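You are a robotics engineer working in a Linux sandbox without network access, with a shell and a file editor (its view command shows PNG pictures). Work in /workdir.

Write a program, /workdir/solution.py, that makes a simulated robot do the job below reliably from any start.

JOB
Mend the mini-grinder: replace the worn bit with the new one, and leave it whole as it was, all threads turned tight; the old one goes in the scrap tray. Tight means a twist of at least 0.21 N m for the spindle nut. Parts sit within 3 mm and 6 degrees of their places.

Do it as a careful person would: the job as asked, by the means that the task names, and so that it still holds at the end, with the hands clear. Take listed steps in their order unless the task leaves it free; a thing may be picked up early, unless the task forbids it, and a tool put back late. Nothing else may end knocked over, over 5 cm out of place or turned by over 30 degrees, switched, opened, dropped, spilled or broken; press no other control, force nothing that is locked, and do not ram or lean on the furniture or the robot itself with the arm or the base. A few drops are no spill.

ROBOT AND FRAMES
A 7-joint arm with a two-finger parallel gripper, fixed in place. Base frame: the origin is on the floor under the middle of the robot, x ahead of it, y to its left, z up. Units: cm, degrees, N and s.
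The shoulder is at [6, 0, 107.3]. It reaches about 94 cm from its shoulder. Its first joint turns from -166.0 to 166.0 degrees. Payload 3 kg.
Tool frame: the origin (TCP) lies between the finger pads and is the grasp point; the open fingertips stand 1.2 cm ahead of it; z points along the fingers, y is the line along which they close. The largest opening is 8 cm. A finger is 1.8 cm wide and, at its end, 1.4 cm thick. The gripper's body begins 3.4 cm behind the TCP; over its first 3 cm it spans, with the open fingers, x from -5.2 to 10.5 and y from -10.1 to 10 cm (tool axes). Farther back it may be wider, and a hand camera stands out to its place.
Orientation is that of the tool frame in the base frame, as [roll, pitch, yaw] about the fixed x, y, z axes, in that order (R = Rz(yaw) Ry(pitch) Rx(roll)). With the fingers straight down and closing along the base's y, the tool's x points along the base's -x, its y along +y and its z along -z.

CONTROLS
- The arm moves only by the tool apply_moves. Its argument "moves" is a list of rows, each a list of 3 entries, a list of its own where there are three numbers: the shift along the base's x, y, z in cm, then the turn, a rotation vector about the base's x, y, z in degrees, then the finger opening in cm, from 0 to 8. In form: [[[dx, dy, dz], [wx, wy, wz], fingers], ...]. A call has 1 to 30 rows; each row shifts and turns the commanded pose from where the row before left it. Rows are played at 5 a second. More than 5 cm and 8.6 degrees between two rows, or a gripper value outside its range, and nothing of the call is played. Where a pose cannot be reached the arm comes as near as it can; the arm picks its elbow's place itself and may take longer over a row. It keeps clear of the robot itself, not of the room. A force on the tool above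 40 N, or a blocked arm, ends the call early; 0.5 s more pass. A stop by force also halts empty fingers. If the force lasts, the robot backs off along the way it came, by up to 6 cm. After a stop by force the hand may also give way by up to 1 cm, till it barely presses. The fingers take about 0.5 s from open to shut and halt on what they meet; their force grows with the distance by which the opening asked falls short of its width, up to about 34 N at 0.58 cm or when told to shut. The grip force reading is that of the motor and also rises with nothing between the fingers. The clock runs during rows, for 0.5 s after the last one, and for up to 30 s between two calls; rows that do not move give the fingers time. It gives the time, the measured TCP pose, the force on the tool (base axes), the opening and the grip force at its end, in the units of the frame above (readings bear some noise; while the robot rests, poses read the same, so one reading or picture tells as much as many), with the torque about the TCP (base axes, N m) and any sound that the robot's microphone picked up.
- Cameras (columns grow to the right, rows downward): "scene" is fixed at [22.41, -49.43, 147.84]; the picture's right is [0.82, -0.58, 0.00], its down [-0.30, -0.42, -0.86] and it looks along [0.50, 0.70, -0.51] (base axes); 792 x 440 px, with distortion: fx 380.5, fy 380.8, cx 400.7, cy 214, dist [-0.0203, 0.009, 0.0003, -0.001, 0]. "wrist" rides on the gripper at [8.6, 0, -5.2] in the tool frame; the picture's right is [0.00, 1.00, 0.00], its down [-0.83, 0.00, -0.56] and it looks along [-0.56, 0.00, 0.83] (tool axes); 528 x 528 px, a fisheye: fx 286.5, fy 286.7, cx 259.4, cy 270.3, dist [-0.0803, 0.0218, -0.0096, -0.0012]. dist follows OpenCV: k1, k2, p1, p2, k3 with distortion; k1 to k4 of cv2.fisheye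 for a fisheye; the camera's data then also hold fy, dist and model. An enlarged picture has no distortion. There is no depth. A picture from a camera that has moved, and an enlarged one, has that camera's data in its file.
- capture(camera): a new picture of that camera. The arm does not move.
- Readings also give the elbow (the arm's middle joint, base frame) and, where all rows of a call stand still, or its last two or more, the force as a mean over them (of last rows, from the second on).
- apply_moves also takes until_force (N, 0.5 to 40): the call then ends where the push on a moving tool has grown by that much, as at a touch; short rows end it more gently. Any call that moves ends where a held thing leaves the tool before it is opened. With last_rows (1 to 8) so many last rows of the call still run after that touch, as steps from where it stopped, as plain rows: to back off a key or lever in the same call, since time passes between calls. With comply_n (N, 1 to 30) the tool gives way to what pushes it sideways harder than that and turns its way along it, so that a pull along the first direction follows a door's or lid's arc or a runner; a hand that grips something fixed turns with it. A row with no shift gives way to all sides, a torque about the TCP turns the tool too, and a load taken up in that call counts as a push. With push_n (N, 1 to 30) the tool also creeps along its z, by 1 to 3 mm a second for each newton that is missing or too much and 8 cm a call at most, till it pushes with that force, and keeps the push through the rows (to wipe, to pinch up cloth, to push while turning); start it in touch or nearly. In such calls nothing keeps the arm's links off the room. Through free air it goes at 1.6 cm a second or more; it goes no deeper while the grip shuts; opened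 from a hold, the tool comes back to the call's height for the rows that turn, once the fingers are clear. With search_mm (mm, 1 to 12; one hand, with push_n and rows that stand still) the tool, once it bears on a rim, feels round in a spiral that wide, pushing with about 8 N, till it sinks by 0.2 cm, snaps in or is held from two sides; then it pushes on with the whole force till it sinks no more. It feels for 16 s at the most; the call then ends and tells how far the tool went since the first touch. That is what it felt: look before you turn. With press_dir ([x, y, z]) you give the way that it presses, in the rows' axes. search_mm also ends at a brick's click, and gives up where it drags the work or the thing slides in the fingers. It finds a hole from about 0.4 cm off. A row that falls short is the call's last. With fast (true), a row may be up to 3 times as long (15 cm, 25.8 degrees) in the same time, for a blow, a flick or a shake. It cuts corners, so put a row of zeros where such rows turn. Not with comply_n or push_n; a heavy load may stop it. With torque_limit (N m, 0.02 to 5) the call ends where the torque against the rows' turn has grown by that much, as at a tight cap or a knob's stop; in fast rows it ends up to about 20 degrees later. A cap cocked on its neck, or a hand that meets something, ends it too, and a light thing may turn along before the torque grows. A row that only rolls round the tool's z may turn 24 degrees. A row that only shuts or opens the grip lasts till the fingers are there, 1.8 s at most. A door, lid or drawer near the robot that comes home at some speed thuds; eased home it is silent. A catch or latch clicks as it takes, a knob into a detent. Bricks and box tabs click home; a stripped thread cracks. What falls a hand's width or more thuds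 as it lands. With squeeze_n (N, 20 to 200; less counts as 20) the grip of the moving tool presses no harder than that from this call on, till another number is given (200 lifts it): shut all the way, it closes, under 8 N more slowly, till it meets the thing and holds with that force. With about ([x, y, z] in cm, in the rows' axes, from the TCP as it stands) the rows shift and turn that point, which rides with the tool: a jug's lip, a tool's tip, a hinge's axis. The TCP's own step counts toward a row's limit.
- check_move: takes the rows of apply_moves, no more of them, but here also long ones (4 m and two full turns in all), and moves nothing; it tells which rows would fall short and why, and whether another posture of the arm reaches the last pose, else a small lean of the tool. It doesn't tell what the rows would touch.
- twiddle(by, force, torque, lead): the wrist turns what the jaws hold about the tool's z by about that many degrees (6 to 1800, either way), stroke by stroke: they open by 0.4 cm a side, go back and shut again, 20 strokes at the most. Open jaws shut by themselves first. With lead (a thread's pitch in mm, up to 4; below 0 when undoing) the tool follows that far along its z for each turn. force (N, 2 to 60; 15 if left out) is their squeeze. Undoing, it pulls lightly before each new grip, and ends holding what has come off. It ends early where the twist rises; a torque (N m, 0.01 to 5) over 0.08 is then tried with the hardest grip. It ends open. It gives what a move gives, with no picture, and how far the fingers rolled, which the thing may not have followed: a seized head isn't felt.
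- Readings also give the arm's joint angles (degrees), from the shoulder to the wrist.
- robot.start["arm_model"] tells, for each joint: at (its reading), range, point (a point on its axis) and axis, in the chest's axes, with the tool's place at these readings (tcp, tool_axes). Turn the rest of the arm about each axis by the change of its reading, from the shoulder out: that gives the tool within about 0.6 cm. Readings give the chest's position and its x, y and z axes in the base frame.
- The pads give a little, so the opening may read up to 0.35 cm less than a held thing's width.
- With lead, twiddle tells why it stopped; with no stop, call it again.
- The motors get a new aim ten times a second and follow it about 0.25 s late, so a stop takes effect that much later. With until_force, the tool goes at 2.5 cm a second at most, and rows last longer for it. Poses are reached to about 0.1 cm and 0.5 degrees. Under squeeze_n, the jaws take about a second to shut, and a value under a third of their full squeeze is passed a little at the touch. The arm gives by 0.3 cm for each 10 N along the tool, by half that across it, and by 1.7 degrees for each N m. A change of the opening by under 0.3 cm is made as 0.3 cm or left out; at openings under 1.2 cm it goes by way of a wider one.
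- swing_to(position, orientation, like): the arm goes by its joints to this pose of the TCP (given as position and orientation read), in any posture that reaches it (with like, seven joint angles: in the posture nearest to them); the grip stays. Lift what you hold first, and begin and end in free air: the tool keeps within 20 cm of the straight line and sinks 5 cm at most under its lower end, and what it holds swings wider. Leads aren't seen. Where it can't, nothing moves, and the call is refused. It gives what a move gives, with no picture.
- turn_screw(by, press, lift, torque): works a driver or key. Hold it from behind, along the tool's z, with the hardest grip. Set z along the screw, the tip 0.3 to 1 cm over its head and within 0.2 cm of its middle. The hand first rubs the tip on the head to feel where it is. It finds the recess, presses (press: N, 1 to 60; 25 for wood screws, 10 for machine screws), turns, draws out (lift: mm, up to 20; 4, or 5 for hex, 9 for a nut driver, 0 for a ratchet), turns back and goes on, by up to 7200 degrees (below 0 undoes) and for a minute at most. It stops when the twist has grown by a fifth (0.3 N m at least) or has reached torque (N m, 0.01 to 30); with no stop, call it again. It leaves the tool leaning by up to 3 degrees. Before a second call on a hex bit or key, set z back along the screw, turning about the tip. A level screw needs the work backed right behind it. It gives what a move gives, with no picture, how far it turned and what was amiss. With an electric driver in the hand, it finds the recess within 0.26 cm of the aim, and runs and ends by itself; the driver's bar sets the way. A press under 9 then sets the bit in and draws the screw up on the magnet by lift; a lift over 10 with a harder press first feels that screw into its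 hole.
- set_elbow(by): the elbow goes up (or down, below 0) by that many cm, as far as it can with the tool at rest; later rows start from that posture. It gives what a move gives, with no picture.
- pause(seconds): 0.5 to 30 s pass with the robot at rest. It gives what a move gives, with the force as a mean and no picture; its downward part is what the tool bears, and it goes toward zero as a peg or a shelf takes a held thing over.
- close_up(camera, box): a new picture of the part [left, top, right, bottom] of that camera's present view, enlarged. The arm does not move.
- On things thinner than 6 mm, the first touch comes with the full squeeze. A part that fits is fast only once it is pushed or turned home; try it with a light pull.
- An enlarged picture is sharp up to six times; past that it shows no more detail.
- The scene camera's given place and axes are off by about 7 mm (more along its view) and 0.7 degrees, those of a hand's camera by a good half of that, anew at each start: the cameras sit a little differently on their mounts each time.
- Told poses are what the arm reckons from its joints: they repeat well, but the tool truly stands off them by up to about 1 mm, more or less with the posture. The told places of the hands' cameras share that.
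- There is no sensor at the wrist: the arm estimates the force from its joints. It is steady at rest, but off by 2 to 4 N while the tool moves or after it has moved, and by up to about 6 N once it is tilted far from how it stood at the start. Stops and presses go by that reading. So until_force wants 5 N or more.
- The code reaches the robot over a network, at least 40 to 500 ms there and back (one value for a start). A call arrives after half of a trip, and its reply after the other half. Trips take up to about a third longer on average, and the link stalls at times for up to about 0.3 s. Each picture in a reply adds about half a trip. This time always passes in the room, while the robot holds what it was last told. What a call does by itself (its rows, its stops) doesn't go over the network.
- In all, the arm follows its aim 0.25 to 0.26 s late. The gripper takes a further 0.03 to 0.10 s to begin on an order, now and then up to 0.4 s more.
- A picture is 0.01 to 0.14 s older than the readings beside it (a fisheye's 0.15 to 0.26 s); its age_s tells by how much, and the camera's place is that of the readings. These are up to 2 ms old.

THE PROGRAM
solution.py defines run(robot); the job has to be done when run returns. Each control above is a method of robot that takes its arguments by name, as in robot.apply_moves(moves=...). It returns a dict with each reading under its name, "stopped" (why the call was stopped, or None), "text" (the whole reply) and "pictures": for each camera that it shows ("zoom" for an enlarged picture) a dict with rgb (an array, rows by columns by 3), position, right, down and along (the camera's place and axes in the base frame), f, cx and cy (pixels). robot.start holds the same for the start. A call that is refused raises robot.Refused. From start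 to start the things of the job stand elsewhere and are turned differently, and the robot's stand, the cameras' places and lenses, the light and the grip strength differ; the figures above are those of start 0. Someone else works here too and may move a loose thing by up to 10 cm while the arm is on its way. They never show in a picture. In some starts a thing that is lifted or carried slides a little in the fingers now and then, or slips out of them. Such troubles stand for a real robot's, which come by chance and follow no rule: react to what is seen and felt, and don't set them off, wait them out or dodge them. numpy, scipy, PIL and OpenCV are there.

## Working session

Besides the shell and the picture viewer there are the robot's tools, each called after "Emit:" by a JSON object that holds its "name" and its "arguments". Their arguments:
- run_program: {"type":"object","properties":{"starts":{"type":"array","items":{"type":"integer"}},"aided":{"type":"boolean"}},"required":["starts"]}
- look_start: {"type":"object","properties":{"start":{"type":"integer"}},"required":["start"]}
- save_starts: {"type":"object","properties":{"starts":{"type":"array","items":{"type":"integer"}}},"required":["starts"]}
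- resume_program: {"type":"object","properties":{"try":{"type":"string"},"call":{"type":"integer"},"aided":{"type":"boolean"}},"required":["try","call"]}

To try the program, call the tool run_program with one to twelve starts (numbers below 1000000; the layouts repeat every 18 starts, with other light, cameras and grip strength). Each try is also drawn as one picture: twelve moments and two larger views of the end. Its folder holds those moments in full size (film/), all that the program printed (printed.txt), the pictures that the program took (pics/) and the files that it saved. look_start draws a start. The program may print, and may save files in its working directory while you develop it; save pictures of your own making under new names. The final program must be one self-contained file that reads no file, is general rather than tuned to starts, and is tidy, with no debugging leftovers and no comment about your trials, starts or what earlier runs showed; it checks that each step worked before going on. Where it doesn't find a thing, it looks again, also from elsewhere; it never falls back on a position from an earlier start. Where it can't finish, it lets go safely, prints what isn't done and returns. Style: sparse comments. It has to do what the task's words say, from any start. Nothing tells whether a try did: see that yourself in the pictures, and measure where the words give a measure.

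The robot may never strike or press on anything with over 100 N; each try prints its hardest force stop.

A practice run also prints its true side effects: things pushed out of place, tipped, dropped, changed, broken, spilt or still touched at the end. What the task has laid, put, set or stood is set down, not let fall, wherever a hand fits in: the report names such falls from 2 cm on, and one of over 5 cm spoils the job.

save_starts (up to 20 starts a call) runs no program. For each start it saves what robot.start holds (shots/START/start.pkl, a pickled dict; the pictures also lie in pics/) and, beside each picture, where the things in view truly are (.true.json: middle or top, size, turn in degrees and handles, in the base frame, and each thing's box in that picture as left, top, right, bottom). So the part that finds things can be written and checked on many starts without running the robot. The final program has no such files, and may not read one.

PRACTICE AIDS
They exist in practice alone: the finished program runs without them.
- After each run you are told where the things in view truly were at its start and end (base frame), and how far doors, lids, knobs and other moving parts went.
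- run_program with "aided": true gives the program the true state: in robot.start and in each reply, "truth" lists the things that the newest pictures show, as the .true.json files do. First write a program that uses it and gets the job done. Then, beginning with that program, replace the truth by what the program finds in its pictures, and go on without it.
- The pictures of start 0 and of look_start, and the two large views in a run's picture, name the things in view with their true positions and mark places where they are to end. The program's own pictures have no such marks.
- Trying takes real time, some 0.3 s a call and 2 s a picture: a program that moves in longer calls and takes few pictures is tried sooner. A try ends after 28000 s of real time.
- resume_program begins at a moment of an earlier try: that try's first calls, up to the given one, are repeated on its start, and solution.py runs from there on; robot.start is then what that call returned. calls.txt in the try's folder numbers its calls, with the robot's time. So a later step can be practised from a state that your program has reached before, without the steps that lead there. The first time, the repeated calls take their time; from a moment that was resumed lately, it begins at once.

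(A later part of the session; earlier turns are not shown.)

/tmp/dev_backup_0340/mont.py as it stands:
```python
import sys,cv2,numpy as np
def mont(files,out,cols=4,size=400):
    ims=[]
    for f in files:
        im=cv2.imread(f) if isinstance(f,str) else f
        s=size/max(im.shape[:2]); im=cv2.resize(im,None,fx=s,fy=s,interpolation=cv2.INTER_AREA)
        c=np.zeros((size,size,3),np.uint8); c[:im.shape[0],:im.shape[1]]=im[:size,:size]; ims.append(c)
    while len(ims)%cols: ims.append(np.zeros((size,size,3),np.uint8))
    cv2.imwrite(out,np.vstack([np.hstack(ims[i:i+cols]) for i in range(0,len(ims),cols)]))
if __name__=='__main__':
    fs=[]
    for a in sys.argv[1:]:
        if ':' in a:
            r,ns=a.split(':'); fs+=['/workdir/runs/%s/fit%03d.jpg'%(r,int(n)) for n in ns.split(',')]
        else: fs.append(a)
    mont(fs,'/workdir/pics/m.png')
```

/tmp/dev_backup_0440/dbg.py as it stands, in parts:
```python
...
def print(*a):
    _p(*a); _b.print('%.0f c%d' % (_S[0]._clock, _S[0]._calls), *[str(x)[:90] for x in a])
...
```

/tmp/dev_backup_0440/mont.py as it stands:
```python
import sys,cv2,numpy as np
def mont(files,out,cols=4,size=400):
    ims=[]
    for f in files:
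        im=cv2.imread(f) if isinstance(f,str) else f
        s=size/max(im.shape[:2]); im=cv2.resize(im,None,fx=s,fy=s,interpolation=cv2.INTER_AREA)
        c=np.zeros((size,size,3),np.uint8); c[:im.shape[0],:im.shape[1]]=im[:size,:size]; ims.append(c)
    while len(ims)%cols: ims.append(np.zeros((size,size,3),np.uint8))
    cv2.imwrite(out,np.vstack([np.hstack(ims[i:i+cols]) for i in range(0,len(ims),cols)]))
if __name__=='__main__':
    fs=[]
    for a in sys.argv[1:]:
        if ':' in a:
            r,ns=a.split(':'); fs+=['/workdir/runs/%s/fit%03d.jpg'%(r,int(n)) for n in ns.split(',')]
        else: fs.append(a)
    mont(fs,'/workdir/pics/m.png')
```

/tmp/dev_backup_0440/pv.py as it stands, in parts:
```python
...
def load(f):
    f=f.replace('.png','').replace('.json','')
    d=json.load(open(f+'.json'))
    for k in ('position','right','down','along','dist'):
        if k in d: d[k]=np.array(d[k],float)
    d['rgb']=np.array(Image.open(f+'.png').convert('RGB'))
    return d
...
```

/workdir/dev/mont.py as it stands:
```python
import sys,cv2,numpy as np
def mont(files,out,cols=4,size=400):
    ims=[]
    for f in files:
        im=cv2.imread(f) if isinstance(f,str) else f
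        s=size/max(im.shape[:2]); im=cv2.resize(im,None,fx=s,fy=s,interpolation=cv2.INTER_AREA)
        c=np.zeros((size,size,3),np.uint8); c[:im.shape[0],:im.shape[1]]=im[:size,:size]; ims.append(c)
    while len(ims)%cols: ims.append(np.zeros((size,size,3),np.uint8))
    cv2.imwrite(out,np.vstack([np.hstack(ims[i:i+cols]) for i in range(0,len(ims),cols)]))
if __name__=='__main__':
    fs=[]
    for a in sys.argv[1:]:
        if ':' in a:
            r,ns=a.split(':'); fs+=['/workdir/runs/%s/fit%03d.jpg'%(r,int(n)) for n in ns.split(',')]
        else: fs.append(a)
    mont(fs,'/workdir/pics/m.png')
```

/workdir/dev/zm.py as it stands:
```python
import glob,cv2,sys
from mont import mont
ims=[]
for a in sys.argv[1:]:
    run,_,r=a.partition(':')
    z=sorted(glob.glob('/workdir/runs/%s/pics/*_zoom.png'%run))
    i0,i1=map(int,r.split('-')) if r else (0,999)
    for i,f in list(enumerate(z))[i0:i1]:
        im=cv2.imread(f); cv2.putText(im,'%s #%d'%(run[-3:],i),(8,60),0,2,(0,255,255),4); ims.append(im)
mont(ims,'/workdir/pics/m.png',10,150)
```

View /workdir/pics/m.png

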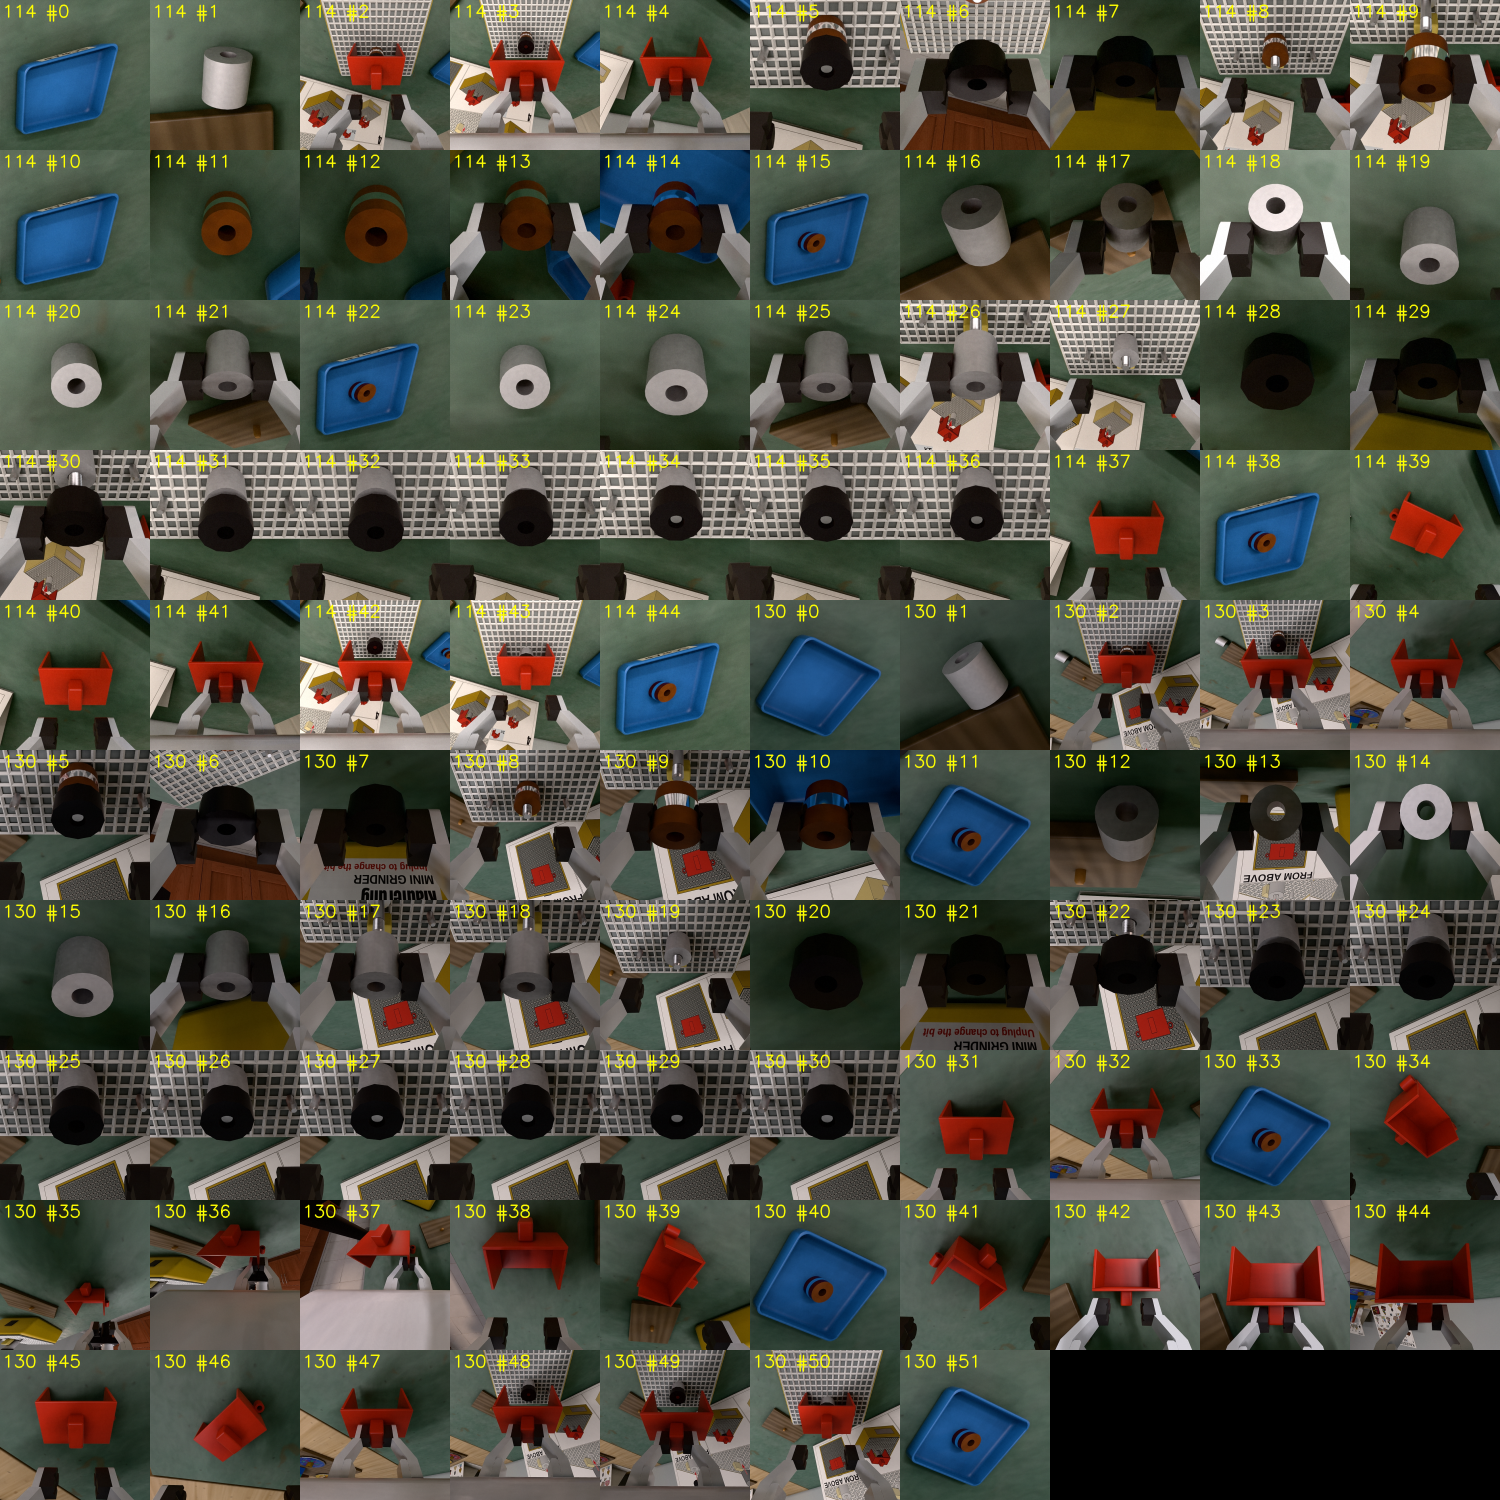

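```bash
cd /workdir/dev && python3 - <<'EOF'
import glob,cv2,json
from mont import mont
names=set()
for f in glob.glob('/workdir/shots/*/**/*.true.json',recursive=True):
    d=json.load(open(f))
    d=d if isinstance(d,list) else d.get('things',d.get('truth',[]))
    names|={t['name'] for t in d}
print(names)
fs=[]
for s in ('031_start112','031_start116','033_start127'):
    w=sorted(glob.glob('/workdir/runs/%s/pics/*_wrist.png'%s)); fs+=[w[1],w[-1]]
mont(fs,'/workdir/pics/m2.png',3,440)
EOF
python3 zm.py 031_start120:6-26 033_start129:22-42 031_start115:4-14
```

```text
{'scrap tray', 'new bit', 'mini-grinder', 'spindle nut', 'splash hood', 'worn bit', 'mini scrap', 'spares board'}
```

View /workdir/pics/m2.png

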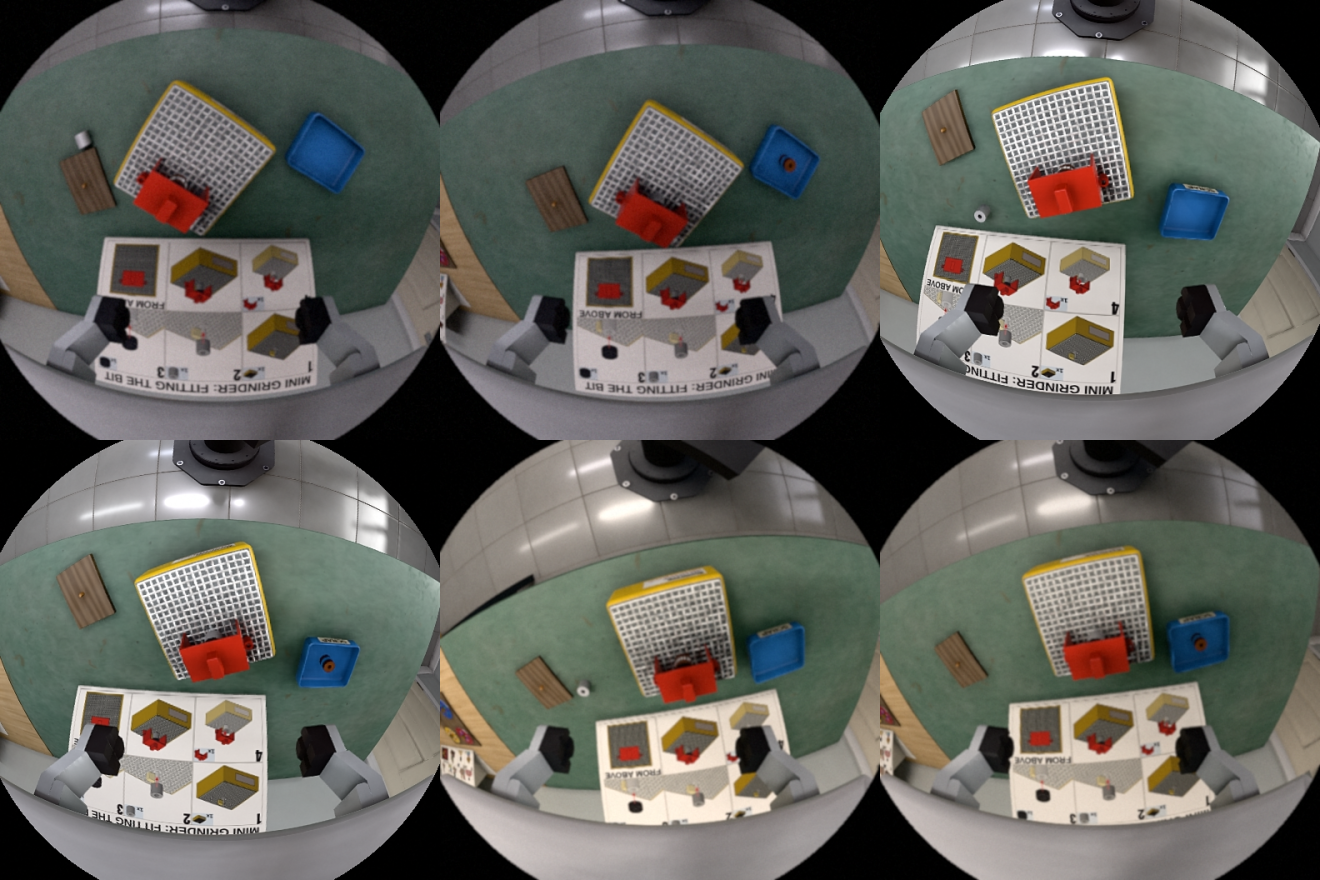

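View /workdir/pics/m.png

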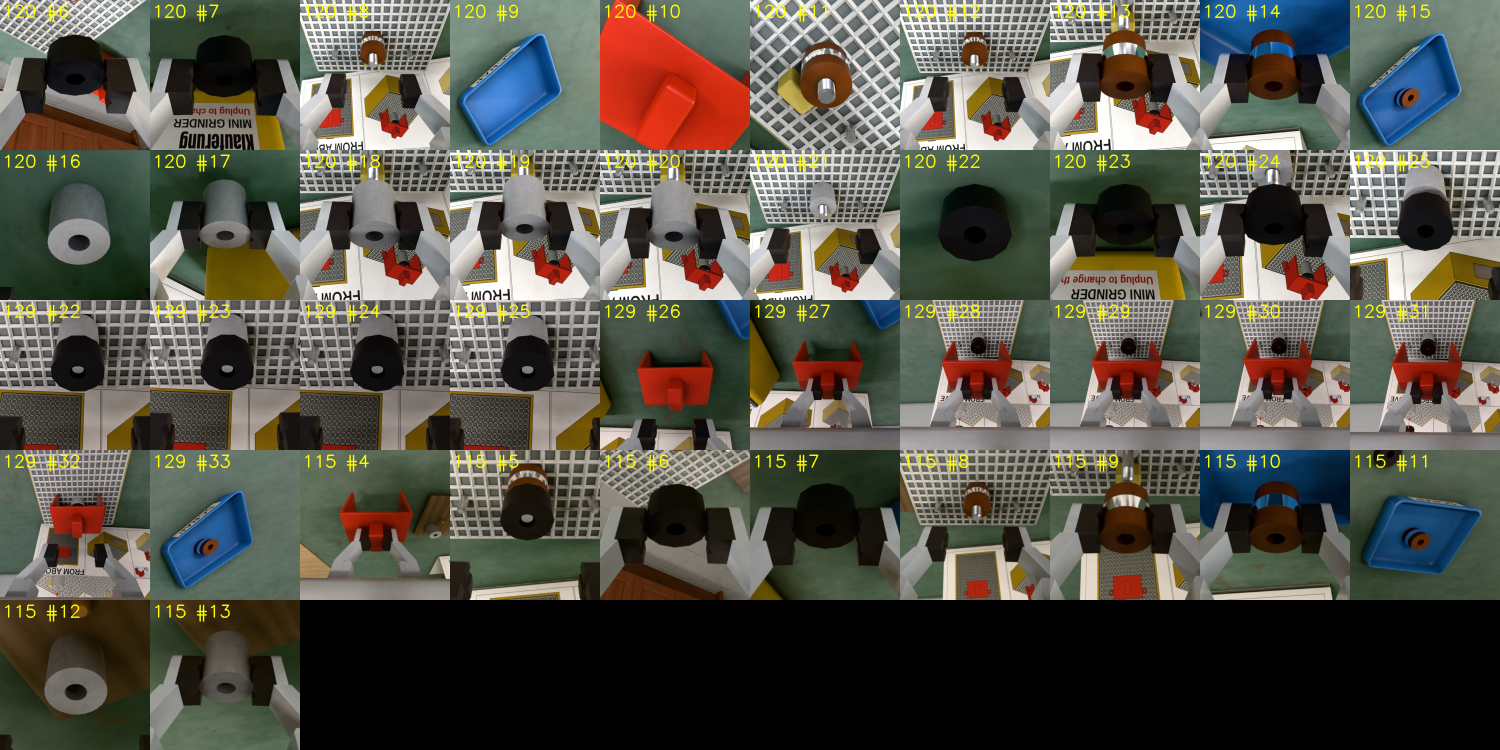

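Emit:
{"name": "run_program", "arguments": {"starts": [200,301,402,503,604,705,806,907,1008,1109,1210,1311]}}

```text
start 200: the program ran to its end; ended at 663 s after 251 calls; force stops 0; side effects: none; picture: runs/034_start200/film.png
truly, at the start (base frame, cm): mini-grinder middle [42.5, 34.6, 78.8], turned -52.0 degrees; new bit middle [54.9, 15.7, 74.2], turned 61.0 degrees; splash hood middle [45.0, 36.5, 83.9], turned -52.0 degrees; spindle nut middle [44.4, 36.1, 84.1], turned -52.0 degrees; worn bit middle [44.4, 36.1, 82.1], turned -52.0 degrees; mini scrap top [25.3, 46.8, 73.4], turned -63.0 degrees; scrap tray middle [25.3, 46.8, 74.4], turned -63.0 degrees; grinder leaflet middle [56.9, 55.6, 86.3], turned -55.0 degrees; spares board middle [69.9, 17.3, 74.0], turned -47.0 degrees
truly, at the end (base frame, cm): mini-grinder middle [42.5, 34.6, 78.8], turned -52.0 degrees; new bit middle [44.5, 36.1, 82.1], turned 54.0 degrees; splash hood middle [45.0, 36.5, 83.9], turned -53.0 degrees; spindle nut middle [44.4, 36.1, 84.1], turned 107.0 degrees; worn bit middle [25.1, 46.6, 74.6], turned -61.0 degrees; mini scrap top [25.3, 46.8, 73.4], turned -63.0 degrees; scrap tray middle [25.3, 46.8, 74.4], turned -63.0 degrees; grinder leaflet middle [56.9, 55.6, 86.3], turned -55.0 degrees
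Done.

start 301: the program ran to its end; ended at 654 s after 246 calls; force stops 0; side effects: none; picture: runs/034_start301/film.png
truly, at the start (base frame, cm): mini-grinder middle [56.3, 53.8, 78.8], turned -8.0 degrees; new bit middle [67.7, 29.4, 74.2], turned -122.0 degrees; splash hood middle [56.8, 57.0, 83.9], turned -8.0 degrees; spindle nut middle [56.7, 56.2, 84.1], turned -8.0 degrees; worn bit middle [56.7, 56.2, 82.1], turned -8.0 degrees; mini scrap top [41.2, 68.7, 73.4], turned -49.0 degrees
truly, at the end (base frame, cm): mini-grinder middle [56.3, 53.9, 78.8], turned -8.0 degrees; new bit middle [56.6, 56.2, 82.1], turned -122.0 degrees; splash hood middle [56.7, 57.0, 83.9], turned -8.0 degrees; spindle nut middle [56.6, 56.3, 84.1], turned -34.0 degrees; worn bit middle [41.2, 68.7, 74.6], turned 7.0 degrees; mini scrap top [41.2, 68.7, 73.4], turned -49.0 degrees; scrap tray middle [41.2, 68.7, 74.4], turned -49.0 degrees; spares board middle [75.2, 41.8, 74.0], turned -38.0 degrees; grinder leaflet middle [67.4, 81.0, 86.3], turned -38.0 degrees
Done.

start 402: the program ran to its end; ended at 668 s after 287 calls; force stops 0; side effects: none; picture: runs/034_start402/film.png
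truly, at the start (base frame, cm): mini-grinder middle [52.4, 23.5, 78.8], turned -19.0 degrees; new bit middle [62.6, 11.1, 74.2], turned 96.0 degrees; splash hood middle [53.4, 26.5, 83.9], turned -19.0 degrees; mini scrap top [33.5, 41.5, 73.4], turned -47.0 degrees; scrap tray middle [33.5, 41.5, 74.4], turned -47.0 degrees
truly, at the end (base frame, cm): mini-grinder middle [52.3, 23.6, 78.8], turned -18.0 degrees; new bit middle [53.1, 26.0, 82.1], turned 123.0 degrees; splash hood middle [53.3, 26.6, 83.9], turned -18.0 degrees; worn bit middle [33.5, 41.2, 74.6], turned -19.0 degrees; mini scrap top [33.5, 41.5, 73.4], turned -47.0 degrees; scrap tray middle [33.5, 41.5, 74.4], turned -47.0 degrees; spares board middle [71.3, 11.6, 74.0], turned -74.0 degrees; grinder leaflet middle [78.1, 43.6, 86.3], turned -44.0 degrees
Trouble: the new bit is not where it was
Done.

start 503: the program ran to its end; ended at 649 s after 265 calls; force stops 0; side effects: none; picture: runs/034_start503/film.png
truly, at the start (base frame, cm): mini-grinder middle [63.0, 32.2, 78.8], turned -9.0 degrees; new bit middle [75.7, 15.7, 74.2], turned 76.0 degrees; splash hood middle [63.5, 35.3, 83.9], turned -9.0 degrees; spindle nut middle [63.4, 34.6, 84.1], turned -9.0 degrees; worn bit middle [63.4, 34.6, 82.1], turned -9.0 degrees; mini scrap top [38.4, 44.1, 73.4], turned -56.0 degrees
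truly, at the end (base frame, cm): mini-grinder middle [62.9, 32.3, 78.8], turned -9.0 degrees; new bit middle [63.3, 34.6, 82.1], turned 72.0 degrees; splash hood middle [63.4, 35.3, 83.9], turned -9.0 degrees; worn bit middle [38.3, 44.1, 74.6], turned -9.0 degrees; mini scrap top [38.4, 44.1, 73.4], turned -56.0 degrees; scrap tray middle [38.4, 44.1, 74.4], turned -56.0 degrees; grinder leaflet middle [87.4, 42.4, 86.3], turned -43.0 degrees; spares board middle [82.9, 20.3, 74.0], turned -31.0 degrees
Trouble: the new bit has slipped out
Done.

start 604: the program ran to its end; ended at 638 s after 251 calls; force stops 0; side effects: none; picture: runs/034_start604/film.png
truly, at the start (base frame, cm): mini-grinder middle [51.8, 52.1, 78.8], turned -12.0 degrees; new bit middle [69.4, 45.6, 74.2], turned 46.0 degrees; splash hood middle [52.4, 55.2, 83.9], turned -12.0 degrees; spindle nut middle [52.3, 54.5, 84.1], turned -12.0 degrees; worn bit middle [52.3, 54.5, 82.1], turned -12.0 degrees; mini scrap top [43.0, 76.9, 73.4], turned -50.0 degrees
truly, at the end (base frame, cm): mini-grinder middle [51.8, 52.2, 78.8], turned -11.0 degrees; new bit middle [52.3, 54.5, 82.1], turned -1.0 degrees; splash hood middle [52.4, 55.2, 83.9], turned -11.0 degrees; spindle nut middle [52.2, 54.5, 84.1], turned 151.0 degrees; worn bit middle [43.9, 77.4, 74.6], turned -12.0 degrees; mini scrap top [43.0, 76.9, 73.4], turned -50.0 degrees; spares board middle [64.0, 30.7, 74.0], turned -62.0 degrees; scrap tray middle [43.0, 76.9, 74.4], turned -50.0 degrees; grinder leaflet middle [80.6, 66.4, 86.3], turned -30.0 degrees
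Done.

start 705: the program ran to its end; ended at 628 s after 254 calls; force stops 0; side effects: none; picture: runs/034_start705/film.png
truly, at the start (base frame, cm): mini-grinder middle [60.1, 40.8, 78.8], turned -48.0 degrees; new bit middle [67.5, 18.8, 75.2], turned 128.0 degrees; splash hood middle [62.4, 42.9, 83.9], turned -48.0 degrees; spindle nut middle [61.9, 42.4, 84.1], turned -48.0 degrees; worn bit middle [61.9, 42.4, 82.1], turned -48.0 degrees; mini scrap top [33.8, 55.1, 73.4], turned -11.0 degrees
truly, at the end (base frame, cm): mini-grinder middle [60.1, 40.9, 78.8], turned -48.0 degrees; new bit middle [61.9, 42.5, 82.1], turned 123.0 degrees; splash hood middle [62.5, 43.0, 83.9], turned -48.0 degrees; spindle nut middle [61.9, 42.5, 84.1], turned 118.0 degrees; worn bit middle [34.1, 55.3, 74.6], turned -48.0 degrees; mini scrap top [33.8, 55.1, 73.4], turned -11.0 degrees; grinder leaflet middle [73.0, 63.2, 86.3], turned -52.0 degrees; spares board middle [70.7, 17.9, 74.0], turned -63.0 degrees; scrap tray middle [33.8, 55.1, 74.4], turned -11.0 degrees
Done.

start 806: the program ran to its end; ended at 713 s after 319 calls; force stops 0; side effects: none; picture: runs/034_start806/film.png
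truly, at the start (base frame, cm): mini-grinder middle [62.5, 36.9, 78.8], turned -37.0 degrees; new bit middle [81.4, 37.5, 74.2], turned -98.0 degrees; splash hood middle [64.4, 39.5, 83.9], turned -37.0 degrees; spindle nut middle [64.0, 38.9, 84.1], turned -37.0 degrees; worn bit middle [64.0, 38.9, 82.1], turned -37.0 degrees; mini scrap top [42.9, 50.1, 73.4], turned -66.0 degrees
truly, at the end (base frame, cm): mini-grinder middle [62.5, 37.0, 78.8], turned -36.0 degrees; new bit middle [64.0, 39.0, 82.1], turned 112.0 degrees; splash hood middle [64.4, 39.5, 83.9], turned -36.0 degrees; spindle nut middle [63.9, 38.9, 84.1], turned 104.0 degrees; worn bit middle [43.0, 49.8, 74.6], turned -37.0 degrees; mini scrap top [42.9, 50.1, 73.4], turned -66.0 degrees; scrap tray middle [42.9, 50.1, 74.4], turned -66.0 degrees; spares board middle [75.6, 21.4, 74.0], turned -51.0 degrees; grinder leaflet middle [80.7, 62.5, 86.3], turned -50.0 degrees
Trouble: the spindle nut is not where it was
Done.

start 907: the program ran to its end; ended at 667 s after 251 calls; force stops 0; side effects: none; picture: runs/034_start907/film.png
truly, at the start (base frame, cm): mini-grinder middle [50.4, 47.0, 78.8], turned -54.0 degrees; new bit middle [67.5, 37.7, 75.2], turned 62.0 degrees; splash hood middle [52.9, 48.9, 83.9], turned -54.0 degrees; spindle nut middle [52.3, 48.4, 84.1], turned -54.0 degrees; worn bit middle [52.3, 48.4, 82.1], turned -54.0 degrees; mini scrap top [32.6, 66.8, 73.4], turned -51.0 degrees; scrap tray middle [32.6, 66.8, 74.4], turned -51.0 degrees
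truly, at the end (base frame, cm): mini-grinder middle [50.4, 47.0, 78.8], turned -54.0 degrees; new bit middle [52.4, 48.4, 82.1], turned 92.0 degrees; splash hood middle [53.0, 48.9, 83.9], turned -54.0 degrees; spindle nut middle [52.4, 48.4, 84.1], turned 97.0 degrees; worn bit middle [32.3, 66.7, 74.6], turned -54.0 degrees; mini scrap top [32.6, 66.8, 73.4], turned -51.0 degrees; spares board middle [64.7, 37.6, 74.0], turned -56.0 degrees; scrap tray middle [32.6, 66.8, 74.4], turned -51.0 degrees
Done.

start 1008: the program ran to its end; ended at 597 s after 251 calls; force stops 0; side effects: none; picture: runs/034_start1008/film.png
truly, at the start (base frame, cm): mini-grinder middle [49.7, 46.2, 78.8], turned -66.0 degrees; new bit middle [66.5, 35.7, 74.2], turned 137.0 degrees; splash hood middle [52.6, 47.5, 83.9], turned -66.0 degrees; spindle nut middle [51.9, 47.2, 84.1], turned -66.0 degrees; worn bit middle [51.9, 47.2, 82.1], turned -66.0 degrees; mini scrap top [36.5, 64.6, 73.4], turned -57.0 degrees; spares board middle [65.0, 21.1, 74.0], turned -56.0 degrees
truly, at the end (base frame, cm): mini-grinder middle [49.7, 46.2, 78.8], turned -66.0 degrees; new bit middle [51.9, 47.2, 82.1], turned 156.0 degrees; splash hood middle [52.6, 47.5, 83.9], turned -65.0 degrees; worn bit middle [36.2, 64.4, 74.6], turned -66.0 degrees; mini scrap top [36.5, 64.6, 73.4], turned -57.0 degrees; scrap tray middle [36.5, 64.6, 74.4], turned -57.0 degrees; grinder leaflet middle [66.9, 69.4, 86.3], turned -33.0 degrees; spares board middle [65.0, 21.1, 74.0], turned -56.0 degrees
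Done.

start 1109: the program ran to its end; ended at 840 s after 290 calls; force stops 0; side effects: none; picture: runs/034_start1109/film.png
truly, at the start (base frame, cm): mini-grinder middle [66.5, 45.7, 78.8], turned -58.0 degrees; new bit middle [70.8, 20.4, 74.2], turned -55.0 degrees; splash hood middle [69.2, 47.4, 83.9], turned -58.0 degrees; spindle nut middle [68.6, 47.0, 84.1], turned -58.0 degrees; worn bit middle [68.6, 47.0, 82.1], turned -58.0 degrees; mini scrap top [48.6, 62.1, 73.4], turned -62.0 degrees; spares board middle [77.8, 25.6, 74.0], turned -55.0 degrees
truly, at the end (base frame, cm): mini-grinder middle [66.6, 45.8, 78.8], turned -58.0 degrees; new bit middle [68.6, 47.0, 82.1], turned 90.0 degrees; splash hood middle [69.2, 47.4, 83.9], turned -58.0 degrees; spindle nut middle [68.6, 47.0, 84.1], turned -152.0 degrees; worn bit middle [48.3, 62.2, 74.6], turned -58.0 degrees; mini scrap top [48.6, 62.1, 73.4], turned -62.0 degrees; grinder leaflet middle [84.0, 63.6, 86.3], turned -46.0 degrees; spares board middle [77.8, 25.6, 74.0], turned -55.0 degrees; scrap tray middle [48.6, 62.1, 74.4], turned -62.0 degrees
Trouble: the new bit is not where it was
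Done.

start 1210: the program ran to its end; ended at 651 s after 284 calls; force stops 0; side effects: none; picture: runs/034_start1210/film.png
truly, at the start (base frame, cm): mini-grinder middle [58.7, 45.6, 78.8], turned -82.0 degrees; new bit middle [68.7, 29.0, 74.2], turned 148.0 degrees; splash hood middle [61.8, 46.0, 83.9], turned -82.0 degrees; spindle nut middle [61.1, 45.9, 84.1], turned -82.0 degrees; worn bit middle [61.1, 45.9, 82.1], turned -82.0 degrees; mini scrap top [42.7, 60.5, 73.4], turned -71.0 degrees; scrap tray middle [42.7, 60.5, 74.4], turned -71.0 degrees
truly, at the end (base frame, cm): mini-grinder middle [58.7, 45.6, 78.8], turned -82.0 degrees; new bit middle [61.1, 45.9, 82.1], turned -83.0 degrees; splash hood middle [61.8, 46.0, 83.9], turned -82.0 degrees; worn bit middle [42.7, 60.8, 74.6], turned -82.0 degrees; mini scrap top [42.7, 60.5, 73.4], turned -71.0 degrees; spares board middle [75.9, 33.9, 74.0], turned -36.0 degrees; scrap tray middle [42.7, 60.5, 74.4], turned -71.0 degrees; grinder leaflet middle [77.0, 65.1, 86.3], turned -47.0 degrees
Done.

start 1311: the program ran to its end; ended at 641 s after 252 calls; force stops 0; side effects: none; picture: runs/034_start1311/film.png
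truly, at the start (base frame, cm): mini-grinder middle [62.3, 36.9, 78.8], turned -61.0 degrees; new bit middle [78.1, 31.8, 74.2], turned 47.0 degrees; splash hood middle [65.0, 38.4, 83.9], turned -61.0 degrees; spindle nut middle [64.4, 38.1, 84.1], turned -61.0 degrees; worn bit middle [64.4, 38.1, 82.1], turned -61.0 degrees; mini scrap top [54.9, 57.3, 73.4], turned -11.0 degrees
truly, at the end (base frame, cm): mini-grinder middle [62.2, 36.9, 78.8], turned -61.0 degrees; new bit middle [64.3, 38.0, 82.1], turned -37.0 degrees; splash hood middle [65.0, 38.4, 83.9], turned -61.0 degrees; spindle nut middle [64.3, 38.1, 84.1], turned 84.0 degrees; worn bit middle [54.8, 57.2, 74.6], turned -61.0 degrees; mini scrap top [54.9, 57.3, 73.4], turned -11.0 degrees; scrap tray middle [54.9, 57.3, 74.4], turned -11.0 degrees; spares board middle [88.8, 30.4, 74.0], turned -40.0 degrees
Trouble: a move fell short
Done.
```

```bash
cd /workdir/dev && cmp ../solution.py ../runs/034_start1311/solution.py && echo same && grep -n "open(\|pickle\|truth\|#" ../solution.py | grep -v -- "-----" ; python3 - <<'EOF'
import glob,cv2,numpy as np
from mont import mont
ims=[]
def lab(f,t):
    im=cv2.imread(f); cv2.putText(im,t,(8,60),0,2,(0,255,255),4); return im
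for s in ('033_start124','033_start126','033_start134','034_start402','034_start503','034_start1008','034_start1210'):
    z=sorted(glob.glob('/workdir/runs/%s/pics/*_zoom.png'%s)); ims.append(lab(z[-8],s[9:]))
z=sorted(glob.glob('/workdir/runs/033_start130/pics/*_zoom.png')); ims.append(lab(z[30],'130'))
ims+= [np.zeros((10,10,3),np.uint8)]*2
for s,a in (('031_start119',12),('034_start402',12),('034_start1109',12),('034_start806',16),('034_start503',12)):
    z=sorted(glob.glob('/workdir/runs/%s/pics/*_zoom.png'%s)); ims+=[lab(z[i],'%s #%d'%(s[9:],i)) for i in [1]+list(range(a,a+9))]
mont(ims,'/workdir/pics/m.png',10,150)
EOF
```

```text
same
482:# The fingers close on the point along `across`; None means anywhere square to the part's axis.
1201:        if shape in (NEW, NUT) and pose.tilt > 60:  # a bit that topples off the board points its top away from it
```

View /workdir/pics/m.png

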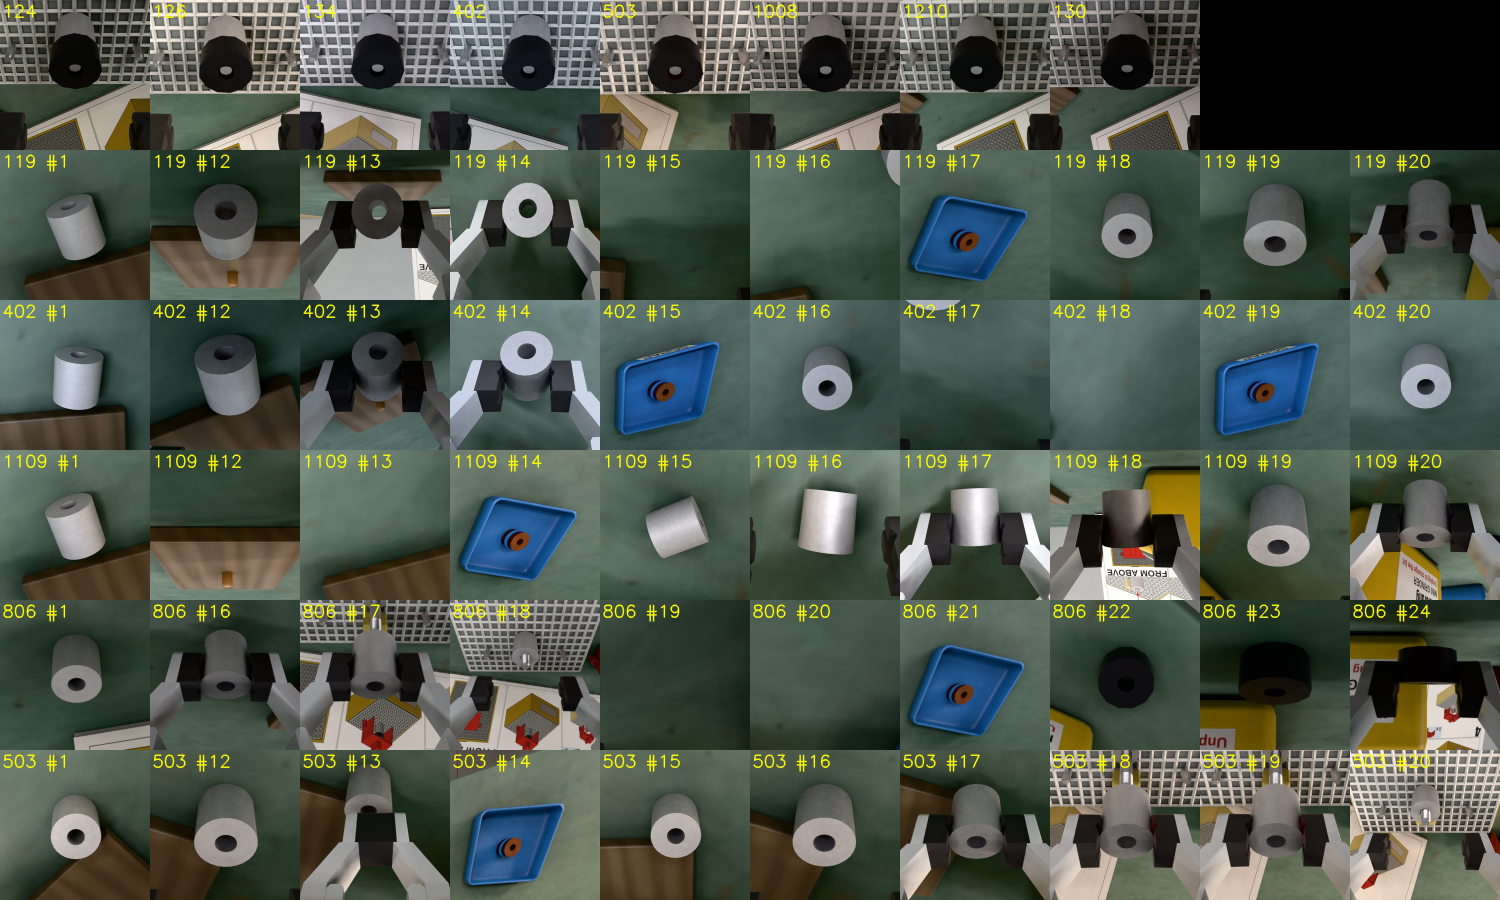

